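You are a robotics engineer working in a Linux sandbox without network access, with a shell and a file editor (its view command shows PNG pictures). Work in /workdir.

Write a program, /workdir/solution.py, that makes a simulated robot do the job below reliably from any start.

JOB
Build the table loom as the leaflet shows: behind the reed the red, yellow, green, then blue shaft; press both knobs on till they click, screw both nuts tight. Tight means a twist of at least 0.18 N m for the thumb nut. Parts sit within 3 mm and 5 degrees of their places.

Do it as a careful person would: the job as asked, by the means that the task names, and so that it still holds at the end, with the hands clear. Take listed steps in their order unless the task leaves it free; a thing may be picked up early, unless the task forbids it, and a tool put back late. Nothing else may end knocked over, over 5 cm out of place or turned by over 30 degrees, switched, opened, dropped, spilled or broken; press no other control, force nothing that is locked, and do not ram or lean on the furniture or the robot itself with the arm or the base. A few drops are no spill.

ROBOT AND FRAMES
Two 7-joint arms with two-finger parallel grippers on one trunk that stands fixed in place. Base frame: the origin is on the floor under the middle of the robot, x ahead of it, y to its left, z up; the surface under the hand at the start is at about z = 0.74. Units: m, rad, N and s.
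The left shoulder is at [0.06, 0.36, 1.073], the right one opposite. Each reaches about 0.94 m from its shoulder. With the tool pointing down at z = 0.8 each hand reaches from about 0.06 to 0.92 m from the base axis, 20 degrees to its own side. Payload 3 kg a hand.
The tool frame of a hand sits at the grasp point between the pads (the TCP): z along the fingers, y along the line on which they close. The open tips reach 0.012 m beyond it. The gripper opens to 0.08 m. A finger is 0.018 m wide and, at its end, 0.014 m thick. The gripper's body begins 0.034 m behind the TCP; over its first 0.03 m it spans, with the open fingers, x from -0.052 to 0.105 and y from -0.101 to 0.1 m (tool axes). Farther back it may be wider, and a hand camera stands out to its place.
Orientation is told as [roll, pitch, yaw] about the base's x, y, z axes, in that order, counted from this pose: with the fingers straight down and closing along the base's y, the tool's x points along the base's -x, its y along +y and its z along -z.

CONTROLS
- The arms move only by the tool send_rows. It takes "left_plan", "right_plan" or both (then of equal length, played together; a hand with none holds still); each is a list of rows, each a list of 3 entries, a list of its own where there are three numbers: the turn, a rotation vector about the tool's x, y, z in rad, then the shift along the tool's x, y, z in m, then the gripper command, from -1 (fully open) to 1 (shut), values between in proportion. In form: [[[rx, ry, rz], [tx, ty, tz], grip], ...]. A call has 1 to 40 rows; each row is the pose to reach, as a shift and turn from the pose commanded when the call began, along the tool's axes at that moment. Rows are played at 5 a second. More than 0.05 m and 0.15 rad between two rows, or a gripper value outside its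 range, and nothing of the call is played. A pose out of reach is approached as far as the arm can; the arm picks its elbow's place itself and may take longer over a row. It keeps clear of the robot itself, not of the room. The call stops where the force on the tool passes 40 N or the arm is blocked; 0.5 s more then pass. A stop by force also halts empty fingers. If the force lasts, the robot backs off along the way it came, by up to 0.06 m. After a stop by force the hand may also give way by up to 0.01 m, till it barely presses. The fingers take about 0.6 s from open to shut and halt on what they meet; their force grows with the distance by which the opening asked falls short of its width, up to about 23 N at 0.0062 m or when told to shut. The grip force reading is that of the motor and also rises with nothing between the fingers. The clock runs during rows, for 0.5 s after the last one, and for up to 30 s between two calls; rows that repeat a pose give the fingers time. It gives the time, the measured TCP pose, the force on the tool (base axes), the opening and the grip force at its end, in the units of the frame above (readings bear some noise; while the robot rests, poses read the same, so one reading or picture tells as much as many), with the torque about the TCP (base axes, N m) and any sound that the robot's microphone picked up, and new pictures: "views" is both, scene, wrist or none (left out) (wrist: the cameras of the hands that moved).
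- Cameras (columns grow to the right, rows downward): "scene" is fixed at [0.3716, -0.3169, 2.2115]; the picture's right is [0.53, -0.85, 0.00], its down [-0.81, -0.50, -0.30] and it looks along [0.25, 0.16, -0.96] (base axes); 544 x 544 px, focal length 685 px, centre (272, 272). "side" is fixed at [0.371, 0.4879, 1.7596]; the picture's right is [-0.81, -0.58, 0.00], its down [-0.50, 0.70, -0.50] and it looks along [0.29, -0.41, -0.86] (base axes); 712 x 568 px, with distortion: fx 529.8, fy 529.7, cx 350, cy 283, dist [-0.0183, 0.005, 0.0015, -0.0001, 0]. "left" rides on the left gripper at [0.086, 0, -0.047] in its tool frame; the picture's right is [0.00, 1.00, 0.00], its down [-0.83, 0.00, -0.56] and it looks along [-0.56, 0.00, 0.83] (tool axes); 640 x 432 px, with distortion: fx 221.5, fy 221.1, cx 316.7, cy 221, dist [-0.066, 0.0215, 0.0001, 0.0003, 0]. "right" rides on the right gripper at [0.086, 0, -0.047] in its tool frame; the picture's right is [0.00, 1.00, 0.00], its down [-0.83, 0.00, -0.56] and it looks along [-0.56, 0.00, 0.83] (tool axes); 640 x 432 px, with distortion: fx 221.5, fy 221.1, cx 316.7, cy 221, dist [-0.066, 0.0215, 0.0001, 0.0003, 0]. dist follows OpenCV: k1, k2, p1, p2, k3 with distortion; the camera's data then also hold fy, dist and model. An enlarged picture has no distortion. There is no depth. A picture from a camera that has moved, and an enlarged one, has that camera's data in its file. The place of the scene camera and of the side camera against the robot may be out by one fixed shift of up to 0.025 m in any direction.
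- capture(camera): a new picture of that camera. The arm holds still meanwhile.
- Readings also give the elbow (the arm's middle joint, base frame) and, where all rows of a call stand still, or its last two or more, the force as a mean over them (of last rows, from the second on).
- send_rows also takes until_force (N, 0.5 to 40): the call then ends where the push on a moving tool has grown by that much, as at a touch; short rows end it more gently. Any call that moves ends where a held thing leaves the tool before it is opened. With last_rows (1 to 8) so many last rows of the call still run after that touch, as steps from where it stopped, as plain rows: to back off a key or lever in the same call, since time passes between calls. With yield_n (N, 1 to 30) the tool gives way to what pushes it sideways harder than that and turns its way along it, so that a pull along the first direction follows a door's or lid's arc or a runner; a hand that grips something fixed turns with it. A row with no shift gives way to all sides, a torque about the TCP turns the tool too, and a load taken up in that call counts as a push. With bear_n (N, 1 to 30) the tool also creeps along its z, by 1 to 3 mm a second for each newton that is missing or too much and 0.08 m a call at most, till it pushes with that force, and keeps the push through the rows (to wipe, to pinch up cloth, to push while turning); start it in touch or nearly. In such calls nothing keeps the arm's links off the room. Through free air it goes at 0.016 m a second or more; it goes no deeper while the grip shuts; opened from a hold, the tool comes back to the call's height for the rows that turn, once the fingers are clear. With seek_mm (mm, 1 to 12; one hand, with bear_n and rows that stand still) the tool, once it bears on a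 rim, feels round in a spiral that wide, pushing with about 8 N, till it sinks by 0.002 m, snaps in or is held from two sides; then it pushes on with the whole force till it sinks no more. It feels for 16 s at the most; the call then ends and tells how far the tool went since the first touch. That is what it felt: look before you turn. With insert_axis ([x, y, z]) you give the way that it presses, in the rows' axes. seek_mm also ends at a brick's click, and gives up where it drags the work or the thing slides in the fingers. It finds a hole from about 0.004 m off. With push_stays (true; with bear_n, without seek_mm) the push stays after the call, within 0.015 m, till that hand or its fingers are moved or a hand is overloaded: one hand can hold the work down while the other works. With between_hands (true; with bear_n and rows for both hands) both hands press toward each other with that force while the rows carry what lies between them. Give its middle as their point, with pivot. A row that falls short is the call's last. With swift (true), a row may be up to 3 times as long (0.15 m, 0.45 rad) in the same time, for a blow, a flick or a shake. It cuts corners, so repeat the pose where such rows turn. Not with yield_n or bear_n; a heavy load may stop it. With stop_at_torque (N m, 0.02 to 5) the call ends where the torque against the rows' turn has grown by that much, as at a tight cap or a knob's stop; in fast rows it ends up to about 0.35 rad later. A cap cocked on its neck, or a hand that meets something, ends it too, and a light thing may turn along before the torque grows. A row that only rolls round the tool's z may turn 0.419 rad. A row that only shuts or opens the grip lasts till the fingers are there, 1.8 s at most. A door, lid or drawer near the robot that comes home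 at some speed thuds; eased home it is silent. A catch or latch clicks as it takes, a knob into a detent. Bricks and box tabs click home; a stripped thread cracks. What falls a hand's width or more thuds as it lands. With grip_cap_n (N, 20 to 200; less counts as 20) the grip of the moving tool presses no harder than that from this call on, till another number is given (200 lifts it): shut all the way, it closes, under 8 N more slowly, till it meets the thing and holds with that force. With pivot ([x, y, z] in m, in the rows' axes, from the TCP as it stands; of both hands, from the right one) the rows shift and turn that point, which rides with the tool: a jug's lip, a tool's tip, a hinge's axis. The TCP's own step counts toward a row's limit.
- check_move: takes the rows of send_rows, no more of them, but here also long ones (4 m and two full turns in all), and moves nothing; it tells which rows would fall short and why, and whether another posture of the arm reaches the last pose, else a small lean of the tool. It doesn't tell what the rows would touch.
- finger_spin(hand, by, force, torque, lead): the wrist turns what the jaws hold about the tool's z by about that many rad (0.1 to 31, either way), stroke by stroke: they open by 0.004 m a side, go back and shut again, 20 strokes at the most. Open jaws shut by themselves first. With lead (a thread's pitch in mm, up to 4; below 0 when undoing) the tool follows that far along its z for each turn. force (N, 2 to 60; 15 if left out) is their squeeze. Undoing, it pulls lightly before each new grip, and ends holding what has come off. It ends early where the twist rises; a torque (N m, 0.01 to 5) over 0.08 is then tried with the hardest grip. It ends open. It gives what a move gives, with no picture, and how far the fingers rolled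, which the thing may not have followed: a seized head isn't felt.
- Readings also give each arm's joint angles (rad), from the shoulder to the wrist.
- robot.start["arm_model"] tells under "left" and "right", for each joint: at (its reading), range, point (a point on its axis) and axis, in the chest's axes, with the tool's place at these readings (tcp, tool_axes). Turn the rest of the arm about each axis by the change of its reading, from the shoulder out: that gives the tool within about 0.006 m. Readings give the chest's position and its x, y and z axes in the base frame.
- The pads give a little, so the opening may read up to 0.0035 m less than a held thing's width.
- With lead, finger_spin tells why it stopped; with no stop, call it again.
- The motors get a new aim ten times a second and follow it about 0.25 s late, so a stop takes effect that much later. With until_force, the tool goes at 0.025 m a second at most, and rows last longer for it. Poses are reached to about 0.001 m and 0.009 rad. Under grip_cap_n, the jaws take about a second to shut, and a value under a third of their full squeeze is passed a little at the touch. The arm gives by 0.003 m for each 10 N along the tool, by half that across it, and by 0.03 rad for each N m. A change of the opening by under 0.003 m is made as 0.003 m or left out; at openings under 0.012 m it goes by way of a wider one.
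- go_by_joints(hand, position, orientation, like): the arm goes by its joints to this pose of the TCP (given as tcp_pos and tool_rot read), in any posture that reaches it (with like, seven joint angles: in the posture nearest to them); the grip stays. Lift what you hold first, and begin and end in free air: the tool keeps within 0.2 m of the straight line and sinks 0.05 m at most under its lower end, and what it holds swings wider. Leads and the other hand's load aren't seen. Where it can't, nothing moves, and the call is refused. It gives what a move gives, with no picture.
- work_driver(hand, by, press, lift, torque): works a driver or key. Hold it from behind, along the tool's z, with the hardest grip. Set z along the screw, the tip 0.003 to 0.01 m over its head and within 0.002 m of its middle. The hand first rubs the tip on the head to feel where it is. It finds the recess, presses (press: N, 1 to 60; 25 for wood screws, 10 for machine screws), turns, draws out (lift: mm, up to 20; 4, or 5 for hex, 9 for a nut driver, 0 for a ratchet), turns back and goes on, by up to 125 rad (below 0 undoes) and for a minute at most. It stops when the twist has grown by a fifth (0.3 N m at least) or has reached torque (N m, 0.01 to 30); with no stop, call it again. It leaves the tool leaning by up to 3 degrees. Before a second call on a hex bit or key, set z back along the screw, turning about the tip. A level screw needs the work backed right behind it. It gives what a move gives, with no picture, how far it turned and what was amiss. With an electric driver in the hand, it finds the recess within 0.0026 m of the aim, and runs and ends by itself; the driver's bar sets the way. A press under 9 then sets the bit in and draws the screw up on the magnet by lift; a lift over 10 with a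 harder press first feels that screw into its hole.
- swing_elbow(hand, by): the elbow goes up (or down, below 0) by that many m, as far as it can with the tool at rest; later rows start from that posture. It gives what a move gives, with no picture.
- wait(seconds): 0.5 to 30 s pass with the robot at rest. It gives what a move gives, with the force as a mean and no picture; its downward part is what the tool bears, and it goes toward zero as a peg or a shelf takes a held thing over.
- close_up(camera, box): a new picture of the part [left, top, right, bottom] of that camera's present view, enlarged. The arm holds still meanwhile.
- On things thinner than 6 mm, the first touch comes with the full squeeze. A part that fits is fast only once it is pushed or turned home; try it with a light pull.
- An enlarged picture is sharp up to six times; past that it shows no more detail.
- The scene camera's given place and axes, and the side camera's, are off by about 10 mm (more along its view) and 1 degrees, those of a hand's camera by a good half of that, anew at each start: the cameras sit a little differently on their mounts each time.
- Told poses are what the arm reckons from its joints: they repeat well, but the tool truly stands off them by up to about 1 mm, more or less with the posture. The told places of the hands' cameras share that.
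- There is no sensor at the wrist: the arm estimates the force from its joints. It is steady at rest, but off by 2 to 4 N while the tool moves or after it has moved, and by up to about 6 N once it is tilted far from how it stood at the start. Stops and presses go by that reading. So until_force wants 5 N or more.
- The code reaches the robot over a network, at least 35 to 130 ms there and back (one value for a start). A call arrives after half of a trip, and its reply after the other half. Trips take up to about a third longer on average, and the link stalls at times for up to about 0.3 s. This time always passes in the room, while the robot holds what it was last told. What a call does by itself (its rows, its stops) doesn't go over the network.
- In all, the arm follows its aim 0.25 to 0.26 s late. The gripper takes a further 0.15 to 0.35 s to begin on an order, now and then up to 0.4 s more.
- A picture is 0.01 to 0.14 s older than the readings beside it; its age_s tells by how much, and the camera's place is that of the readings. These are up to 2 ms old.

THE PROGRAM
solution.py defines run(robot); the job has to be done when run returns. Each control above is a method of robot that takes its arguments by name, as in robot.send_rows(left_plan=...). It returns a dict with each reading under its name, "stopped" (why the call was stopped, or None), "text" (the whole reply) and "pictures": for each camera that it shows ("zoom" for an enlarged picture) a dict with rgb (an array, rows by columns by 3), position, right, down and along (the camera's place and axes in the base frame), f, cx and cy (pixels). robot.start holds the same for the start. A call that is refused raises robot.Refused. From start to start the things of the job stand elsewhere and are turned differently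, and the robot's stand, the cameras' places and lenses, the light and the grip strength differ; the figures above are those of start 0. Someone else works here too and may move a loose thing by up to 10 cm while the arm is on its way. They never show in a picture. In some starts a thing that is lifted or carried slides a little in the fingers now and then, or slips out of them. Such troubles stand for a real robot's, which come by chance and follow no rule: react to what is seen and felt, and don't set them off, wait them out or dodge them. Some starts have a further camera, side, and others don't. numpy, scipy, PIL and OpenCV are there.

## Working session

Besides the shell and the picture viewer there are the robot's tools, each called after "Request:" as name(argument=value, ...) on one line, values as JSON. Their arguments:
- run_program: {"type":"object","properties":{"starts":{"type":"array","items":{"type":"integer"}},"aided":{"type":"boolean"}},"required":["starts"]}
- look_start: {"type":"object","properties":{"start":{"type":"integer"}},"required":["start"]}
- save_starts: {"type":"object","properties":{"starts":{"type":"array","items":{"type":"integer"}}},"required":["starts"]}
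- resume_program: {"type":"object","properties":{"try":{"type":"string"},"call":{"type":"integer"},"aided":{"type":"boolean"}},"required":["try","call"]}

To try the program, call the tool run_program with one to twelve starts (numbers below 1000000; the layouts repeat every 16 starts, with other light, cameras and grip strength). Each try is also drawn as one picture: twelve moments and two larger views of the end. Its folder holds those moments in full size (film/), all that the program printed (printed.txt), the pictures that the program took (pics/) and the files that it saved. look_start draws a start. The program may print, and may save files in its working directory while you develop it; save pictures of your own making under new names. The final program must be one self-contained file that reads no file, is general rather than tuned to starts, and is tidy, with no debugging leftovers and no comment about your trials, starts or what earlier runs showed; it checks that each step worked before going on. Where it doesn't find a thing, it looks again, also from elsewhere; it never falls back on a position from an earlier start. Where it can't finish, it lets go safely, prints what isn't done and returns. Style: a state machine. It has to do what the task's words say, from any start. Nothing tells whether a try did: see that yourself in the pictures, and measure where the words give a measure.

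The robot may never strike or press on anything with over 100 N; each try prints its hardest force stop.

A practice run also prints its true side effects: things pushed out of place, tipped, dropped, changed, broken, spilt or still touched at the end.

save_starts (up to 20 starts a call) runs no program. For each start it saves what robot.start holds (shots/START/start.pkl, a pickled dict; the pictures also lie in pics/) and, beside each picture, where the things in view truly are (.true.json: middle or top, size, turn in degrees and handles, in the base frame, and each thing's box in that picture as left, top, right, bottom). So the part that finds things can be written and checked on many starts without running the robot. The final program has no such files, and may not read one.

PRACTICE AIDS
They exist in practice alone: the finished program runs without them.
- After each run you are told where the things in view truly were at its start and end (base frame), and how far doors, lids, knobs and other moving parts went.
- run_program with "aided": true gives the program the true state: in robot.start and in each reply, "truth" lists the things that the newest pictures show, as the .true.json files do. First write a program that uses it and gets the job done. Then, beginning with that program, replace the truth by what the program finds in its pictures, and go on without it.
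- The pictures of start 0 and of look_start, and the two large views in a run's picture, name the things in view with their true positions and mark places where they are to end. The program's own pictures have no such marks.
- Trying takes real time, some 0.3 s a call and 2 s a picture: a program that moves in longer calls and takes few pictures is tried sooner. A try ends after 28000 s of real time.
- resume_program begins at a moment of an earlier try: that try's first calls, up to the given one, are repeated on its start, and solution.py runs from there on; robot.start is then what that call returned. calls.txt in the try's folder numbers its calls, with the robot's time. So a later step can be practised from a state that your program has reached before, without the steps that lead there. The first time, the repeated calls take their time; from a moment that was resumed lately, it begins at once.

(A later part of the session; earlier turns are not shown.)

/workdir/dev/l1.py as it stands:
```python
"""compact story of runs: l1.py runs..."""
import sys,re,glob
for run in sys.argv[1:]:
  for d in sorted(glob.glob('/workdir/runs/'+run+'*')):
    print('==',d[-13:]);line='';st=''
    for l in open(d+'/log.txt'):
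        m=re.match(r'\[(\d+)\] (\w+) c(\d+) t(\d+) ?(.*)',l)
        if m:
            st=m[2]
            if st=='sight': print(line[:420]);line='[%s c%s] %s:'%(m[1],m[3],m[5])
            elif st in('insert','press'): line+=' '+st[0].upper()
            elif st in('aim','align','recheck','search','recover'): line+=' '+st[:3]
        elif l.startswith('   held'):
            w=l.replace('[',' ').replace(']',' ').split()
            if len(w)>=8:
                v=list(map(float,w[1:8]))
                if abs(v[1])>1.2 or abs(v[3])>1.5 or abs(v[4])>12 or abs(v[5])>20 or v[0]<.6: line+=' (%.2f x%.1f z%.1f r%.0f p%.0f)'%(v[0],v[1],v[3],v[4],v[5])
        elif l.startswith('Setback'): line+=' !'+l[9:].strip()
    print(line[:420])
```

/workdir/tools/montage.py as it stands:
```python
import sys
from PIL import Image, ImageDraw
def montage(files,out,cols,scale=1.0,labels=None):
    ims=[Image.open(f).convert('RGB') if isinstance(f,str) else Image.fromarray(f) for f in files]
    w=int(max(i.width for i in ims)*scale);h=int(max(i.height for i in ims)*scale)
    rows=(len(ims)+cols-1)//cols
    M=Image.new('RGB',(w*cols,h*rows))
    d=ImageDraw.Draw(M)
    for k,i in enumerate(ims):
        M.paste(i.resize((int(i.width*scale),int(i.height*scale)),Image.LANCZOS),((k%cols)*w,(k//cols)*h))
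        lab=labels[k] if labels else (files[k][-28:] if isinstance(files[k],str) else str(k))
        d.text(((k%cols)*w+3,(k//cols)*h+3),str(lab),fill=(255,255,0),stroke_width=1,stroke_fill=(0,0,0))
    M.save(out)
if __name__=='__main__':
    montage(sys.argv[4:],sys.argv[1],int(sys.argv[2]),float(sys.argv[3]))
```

Request:
run_program(starts=[1014,1015,1016,1017])

```text
start 1014: the program ran to its end; ended at 1682 s after 854 calls; force stops 0; side effects: loom shaft blue on the floor; picture: runs/050_start1014/film.png
truly, at the start (base frame, m): loom base middle [0.794, -0.118, 0.753], turned -97.0 degrees; loom side middle [0.85, 0.336, 0.79], turned -94.0 degrees; breast beam middle [0.848, 0.071, 0.753], turned 4.0 degrees; castle post middle [0.912, -0.563, 0.837], turned -92.0 degrees; loom side middle [0.726, 0.427, 0.79], turned -73.0 degrees; breast beam middle [0.839, 0.153, 0.753], turned 5.0 degrees; castle post middle [0.684, -0.653, 0.837], turned -68.0 degrees; cloth roller middle [0.588, -0.423, 0.761], turned 0.0 degrees; warp roller middle [0.662, -0.423, 0.761], turned 180.0 degrees; red heddle shaft middle [0.84, -0.39, 0.797], turned -90.0 degrees; yellow heddle shaft middle [0.756, -0.39, 0.797], turned -90.0 degrees; green heddle shaft middle [0.882, -0.39, 0.797], turned -90.0 degrees; blue heddle shaft middle [0.798, -0.39, 0.797], turned -90.0 degrees; loom reed middle [0.924, -0.39, 0.812], turned -90.0 degrees; reed cap middle [0.835, 0.211, 0.752], turned 0.0 degrees; castle top middle [0.803, 0.264, 0.748], turned 0.0 degrees
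truly, at the end (base frame, m): loom base middle [0.623, -0.109, 0.752], turned -89.0 degrees; loom side middle [0.621, 0.004, 0.799], turned -89.0 degrees; breast beam middle [0.49, -0.11, 0.845], turned -89.0 degrees; castle post middle [0.637, -0.196, 0.846], turned -89.0 degrees; loom side middle [0.624, -0.222, 0.799], turned 91.0 degrees; breast beam middle [0.754, -0.107, 0.847], turned -89.0 degrees; castle post middle [0.635, -0.022, 0.846], turned 91.0 degrees; cloth roller middle [0.531, -0.12, 0.817], turned 1.0 degrees; warp roller middle [0.715, -0.117, 0.819], turned -179.0 degrees; red heddle shaft middle [0.775, -0.363, 0.761], turned -83.0 degrees; yellow heddle shaft middle [0.56, -0.618, 0.755], turned -143.0 degrees; green heddle shaft middle [0.714, -0.765, 0.8], turned 180.0 degrees; blue heddle shaft middle [0.446, -0.571, 0.003], turned -86.0 degrees; loom reed middle [0.773, -0.72, 0.744], turned 180.0 degrees; reed cap middle [0.835, 0.211, 0.752], turned 0.0 degrees; castle top middle [0.803, 0.264, 0.748], turned 0.0 degrees
Setback: no hand can bring the warp roller to its place
Setback: the beam has slipped out of the fingers
Setback: the red shaft has slipped out of the fingers
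Setback: the red shaft is not between the fingers
Setback: the red shaft is not where it was
Setback: the red shaft is not between the fingers
Setback: the red shaft is not between the fingers
Setback: the red shaft is not between the fingers
Setback: the green shaft is not where it was
Setback: the red shaft is not between the fingers
Setback: the blue shaft is not where it was
Setback: the red shaft is not between the fingers
Setback: no hand can bring the red shaft to its place
Setback: no hand can bring the red shaft to its place
Setback: no hand can bring the red shaft to its place
Setback: no hand can bring the red shaft to its place
Setback: no hand can bring the red shaft to its place
Setback: no hand can bring the red shaft to its place
Setback: no hand can bring the red shaft to its place
Not done: red shaft, yellow shaft, green shaft, blue shaft, castle top, left nut, right nut, reed, reed cap

start 1015: the program ran to its end; ended at 1576 s after 901 calls; force stops 0; side effects: none; picture: runs/050_start1015/film.png
truly, at the start (base frame, m): loom base middle [0.738, 0.031, 0.753], turned -89.0 degrees; loom side middle [0.803, 0.489, 0.79], turned -95.0 degrees; breast beam middle [0.808, 0.232, 0.753], turned -9.0 degrees; castle post middle [0.86, -0.38, 0.837], turned -103.0 degrees; loom side middle [0.87, 0.585, 0.79], turned -103.0 degrees; breast beam middle [0.753, 0.299, 0.753], turned -1.0 degrees; castle post middle [0.818, -0.508, 0.837], turned -63.0 degrees; cloth roller middle [0.588, -0.273, 0.761], turned 0.0 degrees; warp roller middle [0.662, -0.273, 0.761], turned 180.0 degrees; red heddle shaft middle [0.84, -0.24, 0.797], turned -90.0 degrees; yellow heddle shaft middle [0.756, -0.24, 0.797], turned -90.0 degrees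; green heddle shaft middle [0.882, -0.24, 0.797], turned -90.0 degrees; blue heddle shaft middle [0.798, -0.24, 0.797], turned -90.0 degrees; loom reed middle [0.924, -0.24, 0.812], turned -90.0 degrees; reed cap middle [0.8, 0.35, 0.752], turned 1.0 degrees; castle top middle [0.704, 0.408, 0.748], turned -4.0 degrees
truly, at the end (base frame, m): loom base middle [0.617, 0.043, 0.752], turned -88.0 degrees; loom side middle [0.621, -0.07, 0.799], turned -88.0 degrees; breast beam middle [0.484, 0.037, 0.845], turned -88.0 degrees; castle post middle [0.634, -0.043, 0.846], turned -88.0 degrees; loom side middle [0.612, 0.156, 0.799], turned -88.0 degrees; breast beam middle [0.748, 0.048, 0.847], turned -88.0 degrees; castle post middle [0.627, 0.13, 0.846], turned 92.0 degrees; cloth roller middle [0.525, 0.029, 0.817], turned 2.0 degrees; warp roller middle [0.709, 0.037, 0.819], turned -178.0 degrees; red heddle shaft middle [0.594, 0.042, 0.851], turned -88.0 degrees; yellow heddle shaft middle [0.618, 0.043, 0.851], turned -88.0 degrees; green heddle shaft middle [0.642, 0.043, 0.852], turned -88.0 degrees; blue heddle shaft middle [0.666, 0.044, 0.852], turned -88.0 degrees; loom reed middle [0.559, 0.041, 0.816], turned -88.0 degrees; reed cap middle [0.558, 0.041, 0.885], turned -88.0 degrees; castle top middle [0.63, 0.043, 0.922], turned -87.0 degrees
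All steps of the leaflet are done.

start 1016: the program ran to its end; ended at 1702 s after 962 calls; force stops 0; side effects: none; picture: runs/050_start1016/film.png
truly, at the start (base frame, m): loom base middle [0.741, 0.023, 0.753], turned -89.0 degrees; loom side middle [0.803, 0.503, 0.79], turned -83.0 degrees; breast beam middle [0.838, 0.227, 0.753], turned -179.0 degrees; castle post middle [0.933, -0.371, 0.837], turned -88.0 degrees; loom side middle [0.824, 0.576, 0.79], turned -86.0 degrees; breast beam middle [0.87, 0.271, 0.753], turned 2.0 degrees; castle post middle [0.841, -0.48, 0.837], turned -99.0 degrees; cloth roller middle [0.588, -0.273, 0.761], turned 0.0 degrees; warp roller middle [0.662, -0.273, 0.761], turned 180.0 degrees; red heddle shaft middle [0.84, -0.24, 0.797], turned -90.0 degrees; yellow heddle shaft middle [0.756, -0.24, 0.797], turned -90.0 degrees; green heddle shaft middle [0.882, -0.24, 0.797], turned -90.0 degrees; blue heddle shaft middle [0.798, -0.24, 0.797], turned -90.0 degrees; loom reed middle [0.924, -0.24, 0.812], turned -90.0 degrees; reed cap middle [0.873, 0.349, 0.752], turned -24.0 degrees; castle top middle [0.731, 0.438, 0.748], turned 1.0 degrees
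truly, at the end (base frame, m): loom base middle [0.61, 0.043, 0.752], turned -90.0 degrees; loom side middle [0.61, -0.069, 0.799], turned -90.0 degrees; breast beam middle [0.742, 0.044, 0.847], turned 90.0 degrees; castle post middle [0.624, -0.043, 0.846], turned -90.0 degrees; loom side middle [0.61, 0.157, 0.799], turned -90.0 degrees; breast beam middle [0.477, 0.044, 0.845], turned -90.0 degrees; castle post middle [0.623, 0.13, 0.846], turned 90.0 degrees; cloth roller middle [0.518, 0.034, 0.817], turned 0.0 degrees; warp roller middle [0.702, 0.034, 0.819], turned -180.0 degrees; red heddle shaft middle [0.587, 0.043, 0.851], turned -90.0 degrees; yellow heddle shaft middle [0.611, 0.043, 0.851], turned -90.0 degrees; green heddle shaft middle [0.635, 0.043, 0.852], turned -90.0 degrees; blue heddle shaft middle [0.659, 0.043, 0.852], turned -90.0 degrees; loom reed middle [0.552, 0.043, 0.816], turned -90.0 degrees; reed cap middle [0.551, 0.043, 0.885], turned -90.0 degrees; castle top middle [0.623, 0.043, 0.922], turned -90.0 degrees
All steps of the leaflet are done.

start 1017: the program ran to its end; ended at 1752 s after 918 calls; force stops 0; side effects: none; picture: runs/050_start1017/film.png
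truly, at the start (base frame, m): loom base middle [0.78, -0.1, 0.753], turned -90.0 degrees; loom side middle [0.851, 0.338, 0.79], turned -90.0 degrees; breast beam middle [0.683, 0.097, 0.753], turned -1.0 degrees; castle post middle [0.785, -0.529, 0.837], turned -109.0 degrees; loom side middle [0.824, 0.43, 0.79], turned -74.0 degrees; breast beam middle [0.776, 0.145, 0.753], turned 0.0 degrees; castle post middle [0.903, -0.601, 0.837], turned -103.0 degrees; cloth roller middle [0.588, -0.423, 0.761], turned 0.0 degrees; warp roller middle [0.662, -0.423, 0.761], turned 180.0 degrees; red heddle shaft middle [0.84, -0.39, 0.797], turned -90.0 degrees; yellow heddle shaft middle [0.756, -0.39, 0.797], turned -90.0 degrees; green heddle shaft middle [0.882, -0.39, 0.797], turned -90.0 degrees; blue heddle shaft middle [0.798, -0.39, 0.797], turned -90.0 degrees; loom reed middle [0.924, -0.39, 0.812], turned -90.0 degrees; reed cap middle [0.74, 0.19, 0.752], turned 177.0 degrees; castle top middle [0.845, 0.255, 0.748], turned -6.0 degrees
truly, at the end (base frame, m): loom base middle [0.625, -0.107, 0.752], turned -88.0 degrees; loom side middle [0.62, 0.006, 0.799], turned -88.0 degrees; breast beam middle [0.756, -0.102, 0.847], turned -88.0 degrees; castle post middle [0.634, -0.02, 0.846], turned 92.0 degrees; loom side middle [0.629, -0.22, 0.799], turned -88.0 degrees; breast beam middle [0.492, -0.113, 0.845], turned -88.0 degrees; castle post middle [0.641, -0.193, 0.846], turned -88.0 degrees; cloth roller middle [0.533, -0.121, 0.817], turned 2.0 degrees; warp roller middle [0.717, -0.114, 0.819], turned -177.0 degrees; red heddle shaft middle [0.601, -0.108, 0.851], turned -88.0 degrees; yellow heddle shaft middle [0.626, -0.107, 0.851], turned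 -88.0 degrees; green heddle shaft middle [0.649, -0.106, 0.852], turned -88.0 degrees; blue heddle shaft middle [0.673, -0.105, 0.852], turned -88.0 degrees; loom reed middle [0.924, -0.39, 0.812], turned -90.0 degrees; reed cap middle [0.74, 0.19, 0.752], turned 177.0 degrees; castle top middle [0.638, -0.106, 0.922], turned -88.0 degrees
Setback: the beam has slipped out of the fingers
Setback: the post has slipped out of the fingers
Setback: the nut has slipped out of the fingers
Setback: the nut is not where it was
Setback: no hand can bring the nut to its place
Setback: no hand can bring the nut to its place
Setback: no hand can bring the nut to its place
Setback: no hand can bring the nut to its place
Setback: no hand can bring the nut to its place
Setback: no hand can bring the nut to its place
Setback: no hand can bring the nut to its place
Not done: right nut, reed, reed cap
```

```bash
cd /workdir; python dev/l1.py 050_start1014 050_start1017 | cut -c1-260
```

```text
== 050_start1014

[3 c46] park knob l:
[8 c60] park base l: sea
[13 c78] right side l: aim I aim I
[23 c143] left side l: aim I
[31 c182] cloth roller r: aim (0.78 x1.3 z1.1 r0 p-2) I !no hand can bring the warp roller to its place rec sea
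[43 c234] warp roller r: aim I
[51 c271] warp knob r: ali P
[59 c308] cloth knob r: ali P
[67 c339] back beam l: !the beam has slipped out of the fingers rec sea
[74 c359] back beam l: aim I
[82 c397] front beam l: aim (0.85 x-1.6 z0.5 r0 p-2) I
[90 c437] left post r: aim I aim I
[100 c497] right post r: aim (0.87 x-1.5 z0.0 r-0 p2) I
[108 c538] red shaft r: !the red shaft has slipped out of the fingers rec sea
[115 c556] park reed r: (0.91 x-1.6 z-0.2 r31 p4)
[120 c571] park yellow shaft r:
[125 c586] park red shaft r: !the red shaft is not between the fingers rec sea
[131 c606] park red shaft r: !the red shaft is not where it was rec sea
[136 c619] park red shaft r: !the red shaft is not between the fingers rec sea
[142 c637] park red shaft r: !the red shaft is not between the fingers rec sea
[148 c658] park red shaft r: !the red shaft is not between the fingers rec sea
[154 c678] park green shaft r: !the green shaft is not where it was rec sea
[159 c692] park green shaft r: (0.94 x0.2 z5.9 r-1 p-3)
[164 c707] park red shaft r: !the red shaft is not between the fingers rec sea
[170 c726] park blue shaft r: !the blue shaft is not where it was rec sea
[175 c740] park blue shaft r: (0.96 x2.5 z2.8 r5 p-31)
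[180 c756] red shaft r: !the red shaft is not between the fingers rec sea
[186 c774] park red shaft r: sea !no hand can bring the red shaft to its place rec sea !no hand can bring the red shaft to its place rec sea !no hand can bring the red shaft to its place rec sea !no hand can bring the red shaft to its place rec sea !no hand ca
== 050_start1017

[3 c47] park beam l:
[8 c62] park knob l:
[13 c74] park nut l:
[18 c86] park base l: sea
[23 c106] right side l: aim (0.80 x1.5 z-0.2 r1 p0) (0.86 x-2.2 z0.1 r2 p-1) I aim I
[33 c166] left side l: aim I
[41 c204] cloth roller r: aim I
[49 c245] warp roller r: aim I
[57 c284] cloth knob r: ali P
[65 c317] park knob r:
[70 c329] warp knob r: ali P
[78 c360] back beam r: aim (0.94 x0.1 z-2.2 r0 p2) I
[86 c401] front beam l: !the beam has slipped out of the fingers rec sea
[93 c422] park beam l:
[98 c435] front beam l: aim (0.75 x-1.1 z-1.7 r0 p-5) I
[106 c475] left post r: aim I
[114 c518] right post r: !the post has slipped out of the fingers rec sea
[121 c536] park post r: sea
[126 c553] right post r: aim (0.85 x-1.5 z-0.4 r-0 p7) (0.88 x1.3 z0.4 r-1 p-3) I
[134 c593] red shaft r: aim I (0.96 x-1.9 z0.2 r-1 p-6)
[142 c633] yellow shaft r: aim (0.95 x1.3 z-1.4 r4 p-0) I
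[150 c677] green shaft r: aim I
[158 c719] blue shaft r: aim I
[166 c759] castle top l: aim I
[174 c797] left nut l: !the nut has slipped out of the fingers rec sea
[181 c814] left nut l: !the nut is not where it was rec sea
[186 c827] left nut l: aim I !no hand can bring the nut to its place rec sea !no hand can bring the nut to its place rec sea !no hand can bring the nut to its place rec sea !no hand can bring the nut to its place rec sea !no hand can bring the nut to its place
```

View /workdir/runs/050_start1014/film.png

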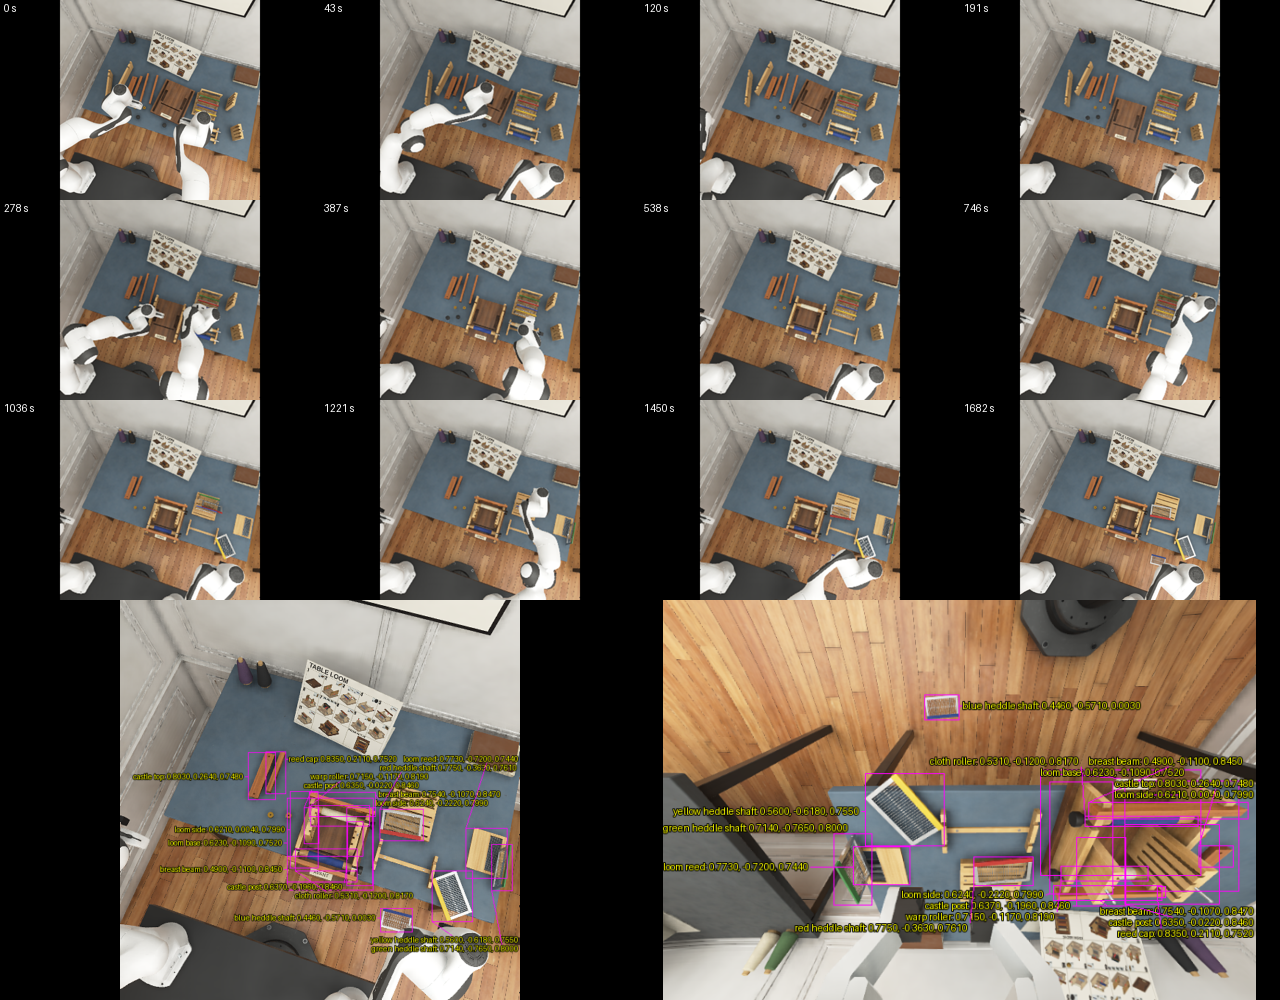

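```bash
cd /workdir; for d in runs/050_*; do echo $d $(cat $d/log_end.txt) $(stat -c %y $d/log.txt | cut -c12-19) $(stat -c %y $d/ck_001* | cut -c12-19) $(stat -c %y $d/film.png | cut -c12-19); done; cat runs/046*/log_end.txt; echo; awk '/^\[108\]/,/^\[192\]/' runs/050_start1014/log.txt | cut -c1-200
```

```text
runs/050_start1014 real 2554 cpu 515 02:48:01 02:05:27 00:00:00
runs/050_start1015 real 2889 cpu 196 02:53:37 02:05:28 00:00:00
runs/050_start1016 real 3273 cpu 203 02:59:59 02:05:26 00:00:00
runs/050_start1017 real 2914 cpu 350 02:53:54 02:05:20 00:00:00
real 3199 cpu 167real 1720 cpu 162real 4051 cpu 200real 2749 cpu 159
[108] sight c538 t781 red shaft r
   sight 0.86 [ 0.2  1.1 -0.3  0.   0.4  2.2]
[109] take c543 t791 
   take 5.70 [ -0.2   0.9  -0.2 -14.3  -2.6  -1.5] [-3.7 -0.9  0.8]
[110] carry c546 t796 
   TEXT send_rows ['heard: thud', 'stopped in row 9 (right hand): the held thing left the tool; the commanded pose is now the measured one']
Setback: the red shaft has slipped out of the fingers
[111] recover c548 t801 
[112] choose c549 t805 
[113] search c549 t805 
   trace red shaft [(1.66, 0.55), (1.65, 0.57), (1.64, 0.57)] [ 840.1 -439.7  795.9] 88.51 [  7.  -79.3  60.6]
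[114] choose c556 t820 
[115] sight c556 t820 park reed r
   sight 0.89 [-0.3  0.7 -0.4 -1.6  0.3 -2.4]
[116] take c560 t839 
   take 11.40 [ -0.    1.2  -0.4 -12.3   6.5  -0.7] [-4.3  0.   1.3]
[117] carry c563 t844 
   carry 7.50
[118] park c565 t851 
   held 0.91 [-1.6  4.2 -0.2 31.4  4.   2. ]
   down [ 0.1  0.4  1.9  3.4  0.5 -1.9] [-0.7 -0.9  0.1]
[119] choose c571 t857 
[120] sight c571 t857 park yellow shaft r
   sight 1.00 [-0.2  0.3 -0.2 -4.1 -0.2 -1.2]
[121] take c575 t862 
   take 5.70 [-0.1  0.3  0.2 -4.   4.1 -0.4] [0.3 0.7 0.4]
[122] carry c578 t867 
   carry 5.70
[123] park c580 t872 
   held 0.88 [-0.1 -0.4 -0.  -1.3  1.1  1.1]
   down [ 0.6 -0.4 -0.  -1.4 -3.  -6.4] [-0.1  0.4 -0.4]
[124] choose c586 t878 
[125] sight c586 t878 park red shaft r
   sight 0.55 [ -0.    2.1   0.9   3.3  21.9 -25.7]
[126] take c590 t882 
   take 10.20 [-3.1  0.5 -0.2  0.6 -5.5  1.7] [ 2.7 -1.3  5.2]
Setback: the red shaft is not between the fingers
[127] recover c595 t890 
[128] choose c599 t897 
[129] search c599 t897 
   trace red shaft [(1.58, 0.73), (1.55, 0.73), (1.54, 0.72)] [ 838.2 -436.9  791.5] 89.45 [  0.7 -78.7  61.7]
[130] choose c606 t910 
[131] sight c606 t910 park red shaft r
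   sight 0.41 [-2.3  0.3 -0.6 -5.2  3.1  8. ]
Setback: the red shaft is not where it was
[132] recover c611 t932 
[133] choose c613 t937 
[134] search c613 t937 
   trace red shaft [(1.66, 0.72), (1.65, 0.71), (1.66, 0.72)] [ 838.  -436.8  791.9] 89.44 [  0.5 -78.6  61.9]
[135] choose c619 t949 
[136] sight c619 t949 park red shaft r
   sight 0.45 [-2.1  0.4 -0.1 -6.1  2.   6.5]
[137] take c623 t969 
   take 10.20 [-0.8 -0.4  1.6 -1.9 -4.4 -0.2] [ 0.5 -0.2  3.8]
Setback: the red shaft is not between the fingers
[138] recover c628 t976 
[139] choose c631 t983 
[140] search c631 t983 
   trace red shaft [(1.62, 0.79), (1.63, 0.79), (1.63, 0.79)] [ 838.3 -437.2  791.6] 89.09 [  0.2 -78.6  61.8]
[141] choose c637 t995 
[142] sight c637 t995 park red shaft r
   sight 0.48 [ 0.   0.1  0.3 -4.8 -1.7  7.3]
[143] take c642 t1015 
   take 10.20 [-0.7  0.3  1.9  2.8 -3.6  0.2] [ 0.9 -0.3  2.8]
Setback: the red shaft is not between the fingers
[144] recover c647 t1023 
[145] choose c652 t1036 
[146] search c652 t1036 
   trace red shaft [(1.55, 0.7), (1.55, 0.69), (1.53, 0.7)] [ 838.5 -435.9  792. ] 89.15 [  0.8 -78.6  61.8]
[147] choose c658 t1048 
[148] sight c658 t1048 park red shaft r
   sight 0.45 [  1.5   0.1   0.7  -5.9 -17.    5.3]
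[149] take c663 t1069 
   take 10.20 [ -1.3  -0.5   2.3  -1.6 -10.4   6.8] [ 1.7 -0.8  2.3]
Setback: the red shaft is not between the fingers
[150] recover c668 t1076 
[151] choose c672 t1083 
[152] search c672 t1083 
   trace red shaft [(1.65, 0.72), (1.63, 0.76), (1.62, 0.75)] [ 838.2 -428.5  791.9] 89.15 [  0.5 -78.5  61.9]
[153] choose c678 t1096 
[154] sight c678 t1096 park green shaft r
   sight 0.01 [-2.4  1.8 -0.1 -0.7 -0.3  5.6]
Setback: the green shaft is not where it was
[155] recover c682 t1114 
[156] choose c685 t1123 
[157] search c685 t1123 
   trace green shaft [(1.77, 0.77), (1.77, 0.78), (1.77, 0.76)] [ 886.5 -391.3  796.6] -89.92 [  0.5 -11.4  99.3]
[158] choose c692 t1136 
[159] sight c692 t1136 park green shaft r
   sight 0.79 [-0.3  1.1 -0.8  9.2 -0.   3.7]
[160] take c696 t1154 
   take 8.40 [ -0.1   2.1   0.  -12.1   0.6   4.9] [-4.  -1.4  1.2]
[161] carry c699 t1159 
   carry 6.00
[162] park c701 t1167 
   held 0.94 [ 0.2  0.1  5.9 -0.8 -3.2  0.9]
   down [ 0.5 -0.4  8.   1.3 -3.6 -1. ] [-0.6  0.9 -0.1]
[163] choose c707 t1172 
[164] sight c707 t1172 park red shaft r
   sight 0.47 [ -0.9  -0.3   0.2  -1.8 -13.3  16. ]
[165] take c712 t1178 
   take 0.00 [ 0.3  0.   4.3 -1.4 -4.3 -3.6] [-0.3  0.  -0.3]
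Setback: the red shaft is not between the fingers
[166] recover c717 t1185 
[167] choose c720 t1191 
[168] search c720 t1191 
   trace red shaft [(1.65, 0.68), (1.62, 0.63), (1.65, 0.67)] [ 841.7 -430.3  785.5] 91.08 [ -1.8 -85.5  51.9]
[169] choose c726 t1204 
[170] sight c726 t1204 park blue shaft r
   sight 0.07 [-2.5  5.8  0.  -0.3 -0.3  7.9]
Setback: the blue shaft is not where it was
[171] recover c730 t1221 
[172] choose c734 t1229 
[173] search c734 t1229 
   trace blue shaft [(1.98, 0.79), (1.98, 0.79), (1.98, 0.8)] [ 793.2 -391.3  796.8] -89.87 [-0.1  9.8 99.5]
[174] choose c740 t1242 
[175] sight c740 t1242 park blue shaft r
   sight 0.95 [ 0.7  0.4  0.7  2.9 -2.2  0.6]
[176] take c744 t1259 
   take 5.70 [ 0.2 -0.8  1.3 -3.1  0.8 -2.7] [-2.3 -0.7 -0.2]
[177] carry c747 t1264 
   carry 5.70
[178] park c749 t1274 
   held 0.96 [  2.5   0.7   2.8   4.8 -31.4   2.2]
   down [-0.8 -0.1 14.8 -1.   6.9  2.5] [-0.7 -1.5  0. ]
   TEXT send_rows ['heard: thud, thud']
[179] choose c756 t1280 
[180] sight c756 t1280 red shaft r
   sight 0.51 [ 1.7 -0.7 -0.9  4.4 -5.4  5.3]
[181] take c760 t1284 
   take 0.00 [ 0.  -0.3  0.7  1.6  1.9  2.5] [ 0.1 -0.2  1.4]
Setback: the red shaft is not between the fingers
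[182] recover c764 t1290 
[183] choose c767 t1303 
[184] search c767 t1303 
   trace red shaft [(2.1, 0.79), (2.1, 0.79), (2.11, 0.79)] [ 848.1 -431.   760. ] 93.71 [   0. -100.    0.]
[185] choose c774 t1316 
[186] sight c774 t1316 park red shaft r
   sight 0.76 [ 0.2 -1.  -0.4  0.   1.4 -0. ]
[187] take c778 t1347 
   take 15.30 [-0.1 -0.9 -0.3  1.   0.   0.1] [-1.7 -1.   1. ]
[188] draw c782 t1353 
   draw 15.30 None [-0.3 -1.4  3.3]
[189] search c785 t1361 
   trace red shaft [(1.93, 0.8), (1.92, 0.8), (1.93, 0.8)] [ 775.2 -363.9  760.2] 97.34 [   0. -100.    0.]
[190] choose c792 t1377 
Setback: no hand can bring the red shaft to its place
[191] recover c792 t1377 
[192] choose c795 t1408 
```

```bash
cd /workdir/runs/050_start1014; ls | grep -v ck_ | tr '\n' ' ' | cut -c1-1500; ls pics | tail -420 | head -5; sed -n 545,612p calls.txt | cut -c1-170
```

```text
calls.txt film film.png log.txt log_end.txt ov_046_stock.jpg ov_050_sight.jpg ov_056_held.jpg ov_064_sight.jpg ov_078_found base.jpg ov_083_sight.jpg ov_094_held.jpg ov_102_aim.jpg ov_105_held.jpg ov_109_held.jpg ov_114_held.jpg ov_122_aim.jpg ov_125_held.jpg ov_134_held.jpg ov_137_held.jpg ov_143_examine.jpg ov_149_sight.jpg ov_158_held.jpg ov_166_aim.jpg ov_169_held.jpg ov_173_held.jpg ov_176_held.jpg ov_182_examine.jpg ov_187_sight.jpg ov_196_held.jpg ov_204_aim.jpg ov_207_held.jpg ov_213_held.jpg ov_216_held.jpg ov_222_examine.jpg ov_234_trace.jpg ov_238_sight.jpg ov_247_held.jpg ov_255_aim.jpg ov_258_held.jpg ov_262_held.jpg ov_265_held.jpg ov_271_examine.jpg ov_274_sight.jpg ov_283_brace.jpg ov_287_held.jpg ov_288_stub.jpg ov_311_sight.jpg ov_320_brace.jpg ov_324_held.jpg ov_325_stub.jpg ov_346_sight.jpg ov_359_trace.jpg ov_363_sight.jpg ov_372_held.jpg ov_380_aim.jpg ov_383_held.jpg ov_388_held.jpg ov_391_held.jpg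 ov_397_examine.jpg ov_402_sight.jpg ov_411_held.jpg ov_419_aim.jpg ov_422_held.jpg ov_428_held.jpg ov_431_held.jpg ov_437_examine.jpg ov_443_sight.jpg ov_453_held.jpg ov_461_aim.jpg ov_464_held.jpg ov_468_held.jpg ov_472_held.jpg ov_480_aim.jpg ov_483_held.jpg ov_488_held.jpg ov_491_held.jpg ov_497_examine.jpg ov_504_sight.jpg ov_514_held.jpg ov_522_aim.jpg ov_525_held.jpg ov_529_held.jpg ov_532_held.jpg ov_538_examine.jpg ov_543_sight.jpg ov_556_trace.jpg ov_560_sight.jpg ov_567_held.jpg ov_575_sight.jpg ov_582_held.jpg ov_590_sight.jpg ov_606_trace.jpg ov_6
353_zoom.json
353_zoom.png
354_zoom.json
354_zoom.png
358_zoom.json
545 795.0 s send_rows
546 796.3 s send_rows
547 797.9 s send_rows
548 800.6 s send_rows
549 804.6 s send_rows
550 808.6 s send_rows
551 809.5 s send_rows
552 809.6 s close_up
553 814.7 s send_rows
554 814.7 s close_up
555 819.8 s send_rows
556 819.8 s close_up
557 838.9 s send_rows
558 838.9 s close_up
559 839.0 s close_up
560 839.0 s close_up
561 840.8 s send_rows
562 842.7 s send_rows
563 844.0 s send_rows
564 845.6 s send_rows
565 850.9 s send_rows
566 850.9 s close_up
567 851.0 s close_up
568 852.1 s send_rows
569 853.6 s send_rows
570 855.0 s send_rows
571 856.7 s send_rows
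572 862.3 s send_rows
573 862.4 s close_up
574 862.4 s close_up
575 862.5 s close_up
576 864.1 s send_rows
577 866.0 s send_rows
578 867.4 s send_rows
579 868.9 s send_rows
580 872.4 s send_rows
581 872.4 s close_up
582 872.5 s close_up
583 873.7 s send_rows
584 875.4 s send_rows
585 876.7 s send_rows
586 878.5 s send_rows
587 881.9 s send_rows
588 881.9 s close_up
589 882.0 s close_up
590 882.0 s close_up
591 883.5 s send_rows
592 885.5 s send_rows
593 886.4 s send_rows
594 887.8 s send_rows
595 889.7 s send_rows
596 891.5 s send_rows
597 892.4 s send_rows
598 896.1 s send_rows
599 897.0 s send_rows
600 900.4 s send_rows
601 901.4 s send_rows
602 901.4 s close_up
603 905.9 s send_rows
604 905.9 s close_up
605 910.3 s send_rows
606 910.3 s close_up
607 930.3 s send_rows
608 931.5 s send_rows
609 931.5 s close_up
610 931.5 s close_up
611 931.6 s close_up
612 933.3 s send_rows
```

```bash
cd /workdir/runs/050_start1014; python ../../tools/montage.py ../../tmp/m.png 3 0.9 pics/55[246]_zoom.png pics/581_zoom.png pics/588_zoom.png pics/60[246]_zoom.png pics/566_zoom.png
```

```text
Traceback (most recent call last):
  File "/workdir/runs/050_start1014/../../tools/montage.py", line 15, in <module>
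    montage(sys.argv[4:],sys.argv[1],int(sys.argv[2]),float(sys.argv[3]))
    ~~~~~~~^^^^^^^^^^^^^^^^^^^^^^^^^^^^^^^^^^^^^^^^^^^^^^^^^^^^^^^^^^^^^^
  File "/workdir/runs/050_start1014/../../tools/montage.py", line 4, in montage
    ims=[Image.open(f).convert('RGB') if isinstance(f,str) else Image.fromarray(f) for f in files]
         ~~~~~~~~~~^^^
FileNotFoundError: [Errno 2] No such file or directory: 'pics/581_zoom.png'
```

View /workdir/tmp/m.png

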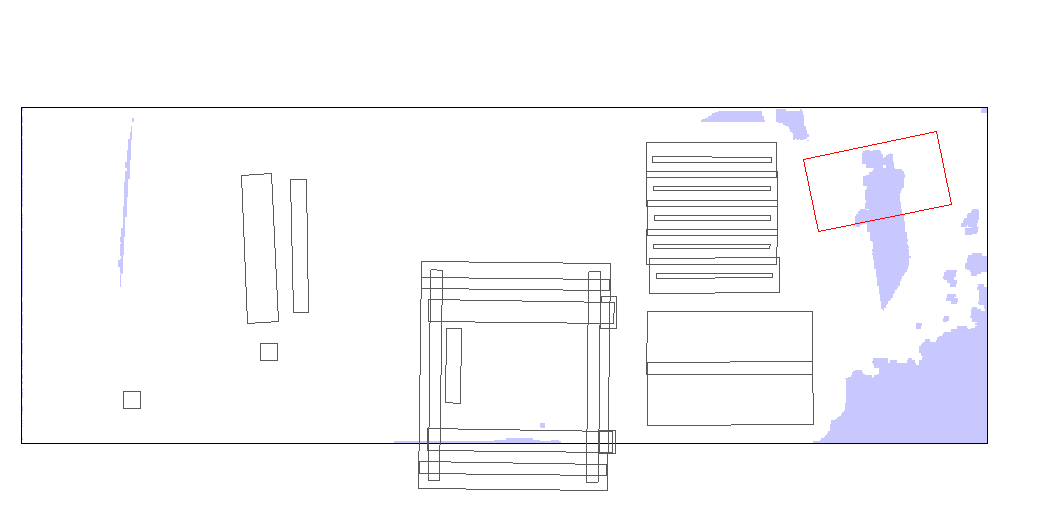

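```bash
cd /workdir/runs/050_start1014; ls pics | grep png | awk -F_ '$1>545 && $1<640' | tr '\n' ' '; python ../../tools/montage.py ../../tmp/m.png 1 0.95 ov_556_trace.jpg ov_606_trace.jpg ov_590_sight.jpg
```

```text
546_zoom.png 555_zoom.png 556_zoom.png 558_zoom.png 559_zoom.png 560_zoom.png 562_zoom.png 563_zoom.png 564_zoom.png 566_zoom.png 567_zoom.png 570_zoom.png 571_zoom.png 573_zoom.png 574_zoom.png 577_zoom.png 578_zoom.png 579_zoom.png 580_zoom.png 584_zoom.png 585_zoom.png 586_zoom.png 595_zoom.png 597_zoom.png 599_zoom.png 602_zoom.png 603_zoom.png 604_zoom.png 610_zoom.png 611_zoom.png 617_zoom.png 618_zoom.png 619_zoom.png 625_zoom.png 626_zoom.png 632_zoom.png 633_zoom.png 634_zoom.png 
```

View /workdir/tmp/m.png

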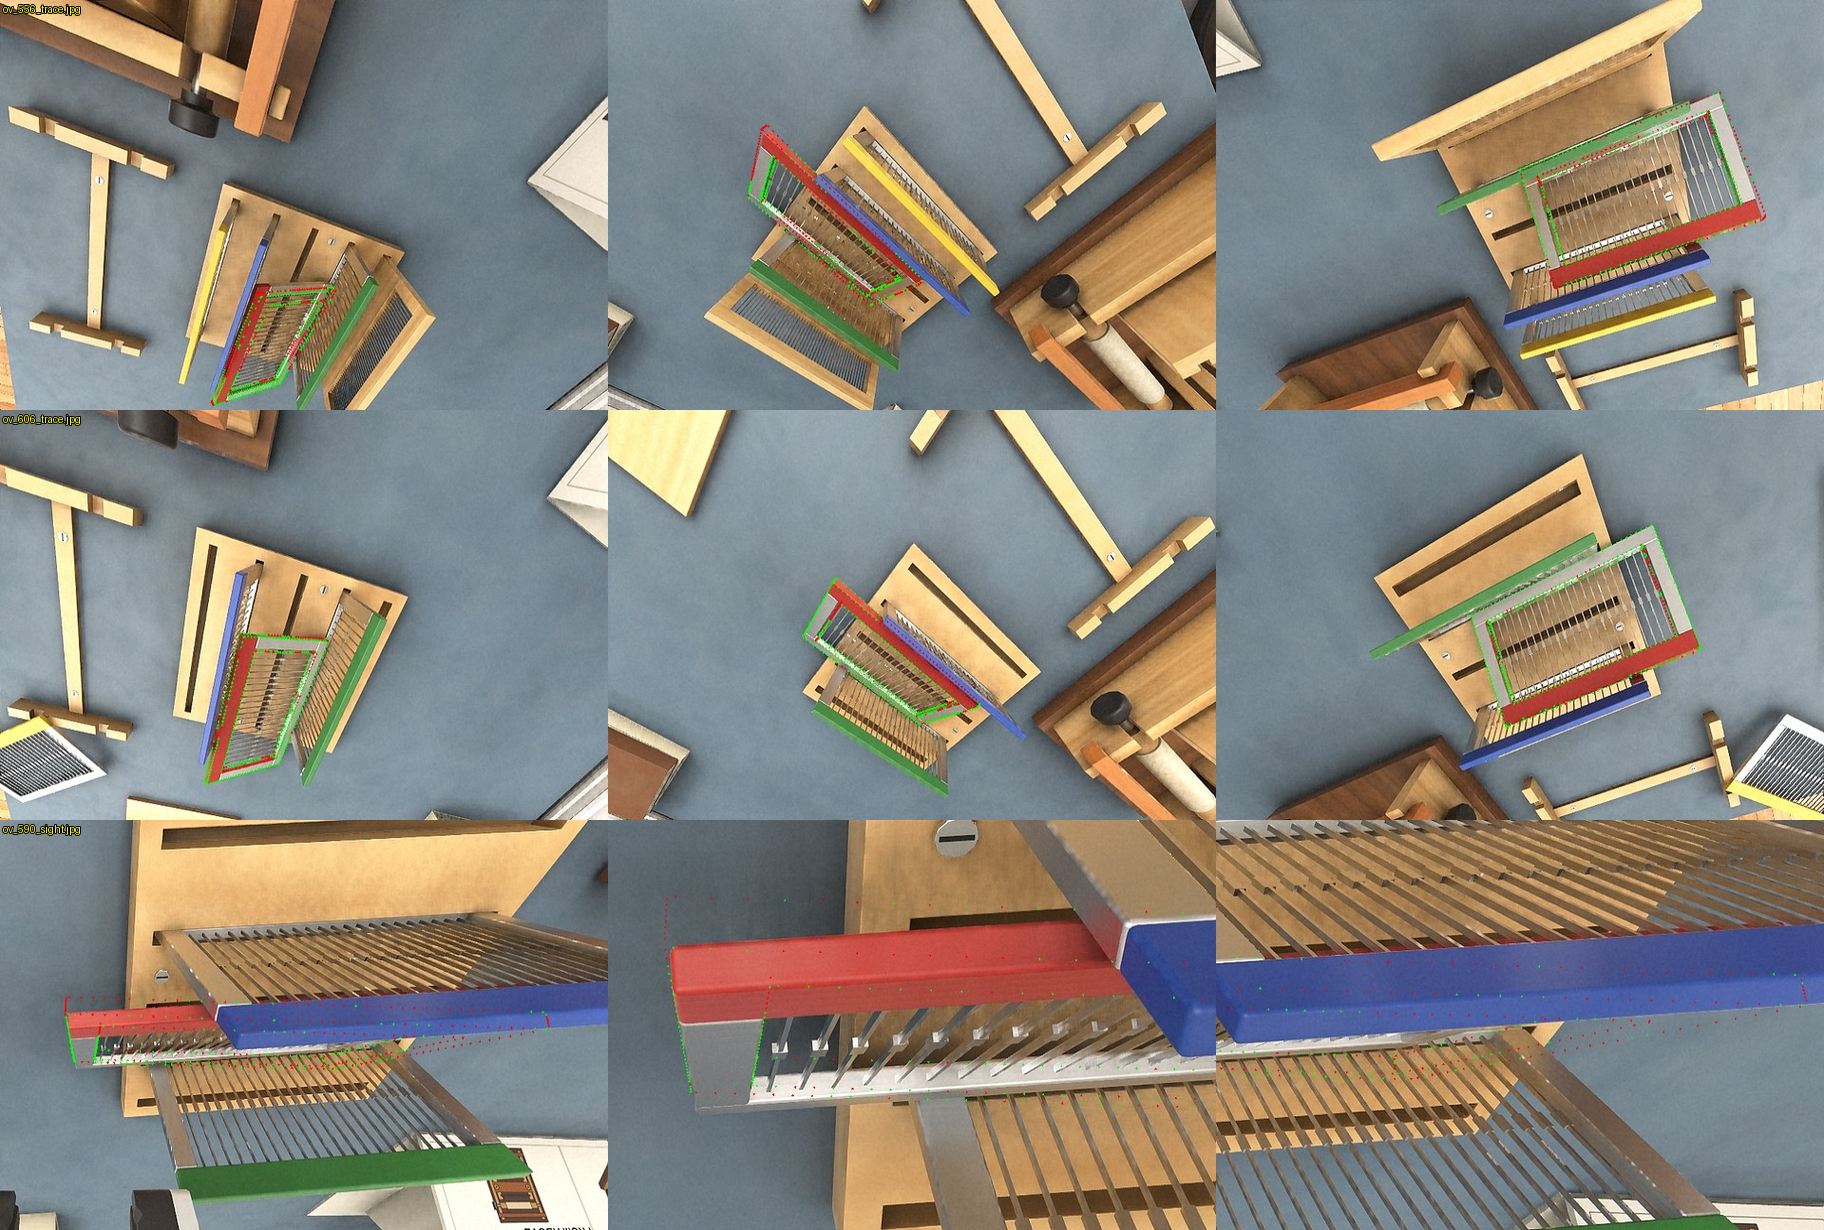

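```bash
cd /workdir; awk '/^\[174\]/,/^\[206\]/' runs/050_start1017/log.txt | cut -c1-200; awk '/^\[86\]/,/^\[98\]/' runs/050_start1017/log.txt | cut -c1-200;  awk '/^\[114\]/,/^\[127\]/' runs/050_start1017/log.txt | cut -c1-200; awk '/^\[37\]/,/^\[44\]/' runs/050_start1014/log.txt | cut -c1-200
```

```text
[174] sight c797 t1204 left nut l
   sight 0.86 [-0.3  0.6 -0.3  0.1  0.  -0. ]
[175] take c800 t1212 
   take 24.60 [ 0.8 -0.1  0.1  0.  -2.   1.8] [1.5 2.1 0.2]
[176] carry c803 t1217 
   TEXT send_rows ['heard: thud', 'stopped in row 13 (left hand): the held thing left the tool; the commanded pose is now the measured one']
Setback: the nut has slipped out of the fingers
[177] recover c805 t1222 
[178] choose c807 t1227 
[179] search c807 t1227 
   trace nut [(1.42, 0.83), (1.38, 0.84), (1.4, 0.82)] [683.3  45.1 746.2] -120.13 [   0.     0.9 -100. ]
[180] choose c814 t1243 
[181] sight c814 t1243 left nut l
   sight 0.40 [ 4.9 -2.3 -0.   0.   0.1  0. ]
Setback: the nut is not where it was
[182] recover c816 t1262 
[183] choose c819 t1269 
[184] search c819 t1269 
   trace nut [(2.35, 0.91), (2.36, 0.91), (2.38, 0.92)] [690.7  82.7 746. ] 103.01 [  0.   0. 100.]
[185] choose c827 t1286 
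[186] sight c827 t1286 left nut l
   sight 0.52 [ 0.8 -0.5  0.7  0.   0.1 -0. ]
[187] take c830 t1306 
   take 24.90 [ 0.1  0.5 -0.5 -2.  -2.9  1.7] [ 1.  -0.1  1.1]
[188] carry c833 t1311 
   carry 24.90
[189] aim c835 t1316 
   held 0.92 [-0.2  0.1 -0.4  0.   0.   0. ]
   base 0.81 [ 0.4  0.4  0.   3.3 -2.2 -0.2]
   host 0.80 [-0.5  0.1 -0.4  1.3 -0.  -0.1]
   aim
   goal [-0.2  0.5 -0.4 -0.  -1.3 -0.1]
   held 0.93 [-0.1  0.   0.   0.   0.   0. ]
[190] insert c842 t1320 
   over [ 0.   0.2 15.   3.9 -2.4 -2. ]
   held 0.95 [ 0.1 -0.  -0.  -0.   0.  -0. ]
   sink [-0.  -0.2  5.7  1.6 -2.6 -3.2] [5.6 5.7] [ 1.4  2.6 -0.8]
[191] screw c845 t1323 
   spin 12.57 False [ 0.9 -0.3  3.8  7.9  6.5 -8. ] 39.50
[192] screw c847 t1376 
   spin 12.57 False [  1.1  -0.5   1.7   4.   16.4 -18.1] 39.20
[193] screw c849 t1430 
   spin 12.57 False [  1.   -0.3  -0.2   3.1  20.4 -20.2] 40.30
[194] screw c851 t1483 
   TEXT finger_spin ['the twist at the wrist rose to the torque asked for']
   spin 0.38 True [  -0.2   -0.    -0.3   -0.7   18.1 -503.1] 39.80
[195] tighten c853 t1498 
   spin 1.50 False [    0.9     1.     -1.2    -8.5    15.3 -2007.2] 38.90
   TEXT finger_spin ['the twist at the wrist rose to the torque asked for']
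   spin 0.04 True [    0.6    -0.6    -1.1   -10.7    13.4 -2101.2] 38.90
[196] release c857 t1522 
[197] choose c859 t1525 
Setback: no hand can bring the nut to its place
[198] recover c859 t1525 
[199] choose c861 t1533 
[200] search c861 t1533 
   trace nut [(0.86, 0.5), (1.14, 0.72), (0.85, 0.53)] [683.8  44.4 746.4] -99.14 [  0.   0. 100.]
[201] choose c869 t1550 
Setback: no hand can bring the nut to its place
[202] recover c869 t1550 
[203] choose c870 t1568 
[204] search c870 t1568 
   trace nut [(0.83, 0.52), (0.82, 0.52), (0.81, 0.51)] [686.5  44.  747.8] -91.42 [  0.   0. 100.]
[205] choose c877 t1585 
Setback: no hand can bring the nut to its place
[206] recover c877 t1585 
[86] sight c401 t626 front beam l
   sight 0.95 [ 1.   2.7 -0.9  0.   0.3 -1.6]
[87] take c406 t637 
   take 16.00 [ 0.8 -0.9 -0.1  1.8  1.7  3.8] [1.3 2.2 0.4]
[88] carry c409 t642 
   TEXT send_rows ['stopped in row 4 (left hand): the held thing left the tool; the commanded pose is now the measured one']
Setback: the beam has slipped out of the fingers
[89] recover c411 t645 
[90] choose c414 t653 
[91] search c414 t653 
   trace beam [(2.09, 0.82), (2.08, 0.82), (2.08, 0.82)] [777.4 109.6 746. ] 173.76 [   0. -100.    0.]
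[92] choose c422 t669 
[93] sight c422 t669 park beam l
   sight 0.93 [-0.3 -0.1 -0.4 -0.  -0.4  0. ]
[94] take c426 t690 
   take 25.50 [-0.1  0.4 -0.1  0.  -4.   1.5] [ 2.3  2.2 -0.2]
[95] carry c429 t696 
   carry 25.50
[96] park c431 t703 
   down [-0.4  0.3  0.6 -3.8  5.  -2.6] [-0.9 -1.4 -1. ]
[97] choose c435 t708 
[98] sight c435 t708 front beam l
[114] sight c518 t806 right post r
   sight 0.78 [-0.3 -0.  -0.7  0.9 -1.4  2.7]
[115] take c524 t821 
   take 22.10 [-0.5 -0.7  0.9  1.2  1.7  8.5] [0.6 0.5 1.4]
[116] carry c527 t826 
   TEXT send_rows ['heard: thud, thud', 'stopped in row 9 (right hand): the held thing left the tool; the commanded pose is now the measured one']
Setback: the post has slipped out of the fingers
[117] recover c529 t831 
[118] choose c530 t834 
[119] search c530 t834 
   trace post [(0.96, 0.74), (0.33, 0.53), (0.33, 0.51)] [ 633.6 -553.7  769.6] -167.49 [-4.6 98.  19.1]
[120] choose c536 t850 
[121] sight c536 t850 park post r
   sight 0.77 [ 0.6  1.4 -0.4  7.8 -4.   5.4]
[122] take c540 t868 
   take 5.00 [-0.6 -0.1  0.4 -6.3  0.  -2.6] [ 1.9 -0.4  0.4]
[123] draw c543 t874 
   draw 5.00 None [-0.3  0.6 -1.3]
[124] search c546 t888 
   trace post [(2.4, 0.84), (2.4, 0.84), (2.4, 0.84)] [ 653.8 -640.   834.4] -155.77 [  0.   0. 100.]
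[125] choose c553 t905 
[126] sight c553 t905 right post r
   sight 0.77 [ 0.3 -0.7 -0.  -2.2  0.9 -1.8]
[127] take c557 t928 
[37] check c218 t336 
   watch 0.89 [-0.   0.8 -1.6  0.7 -1.4 -5. ]
   examine cloth roller 0.86 [-0.3 -0.3  0.1 -0.  -3.7  1.9]
[38] choose c222 t336 
Setback: no hand can bring the warp roller to its place
[39] recover c222 t336 
[40] choose c228 t355 
[41] search c228 t355 
   trace warp roller [(2.01, 0.87), (2.0, 0.87), (2.0, 0.87)] [ 662.2 -425.3  760.7] -89.81 [  0.   0. 100.]
[42] choose c234 t367 
[43] sight c234 t367 warp roller r
   sight 0.79 [ 0.  -0.  -0.2  0.  -0.4 -0.1]
[44] take c238 t387 
```

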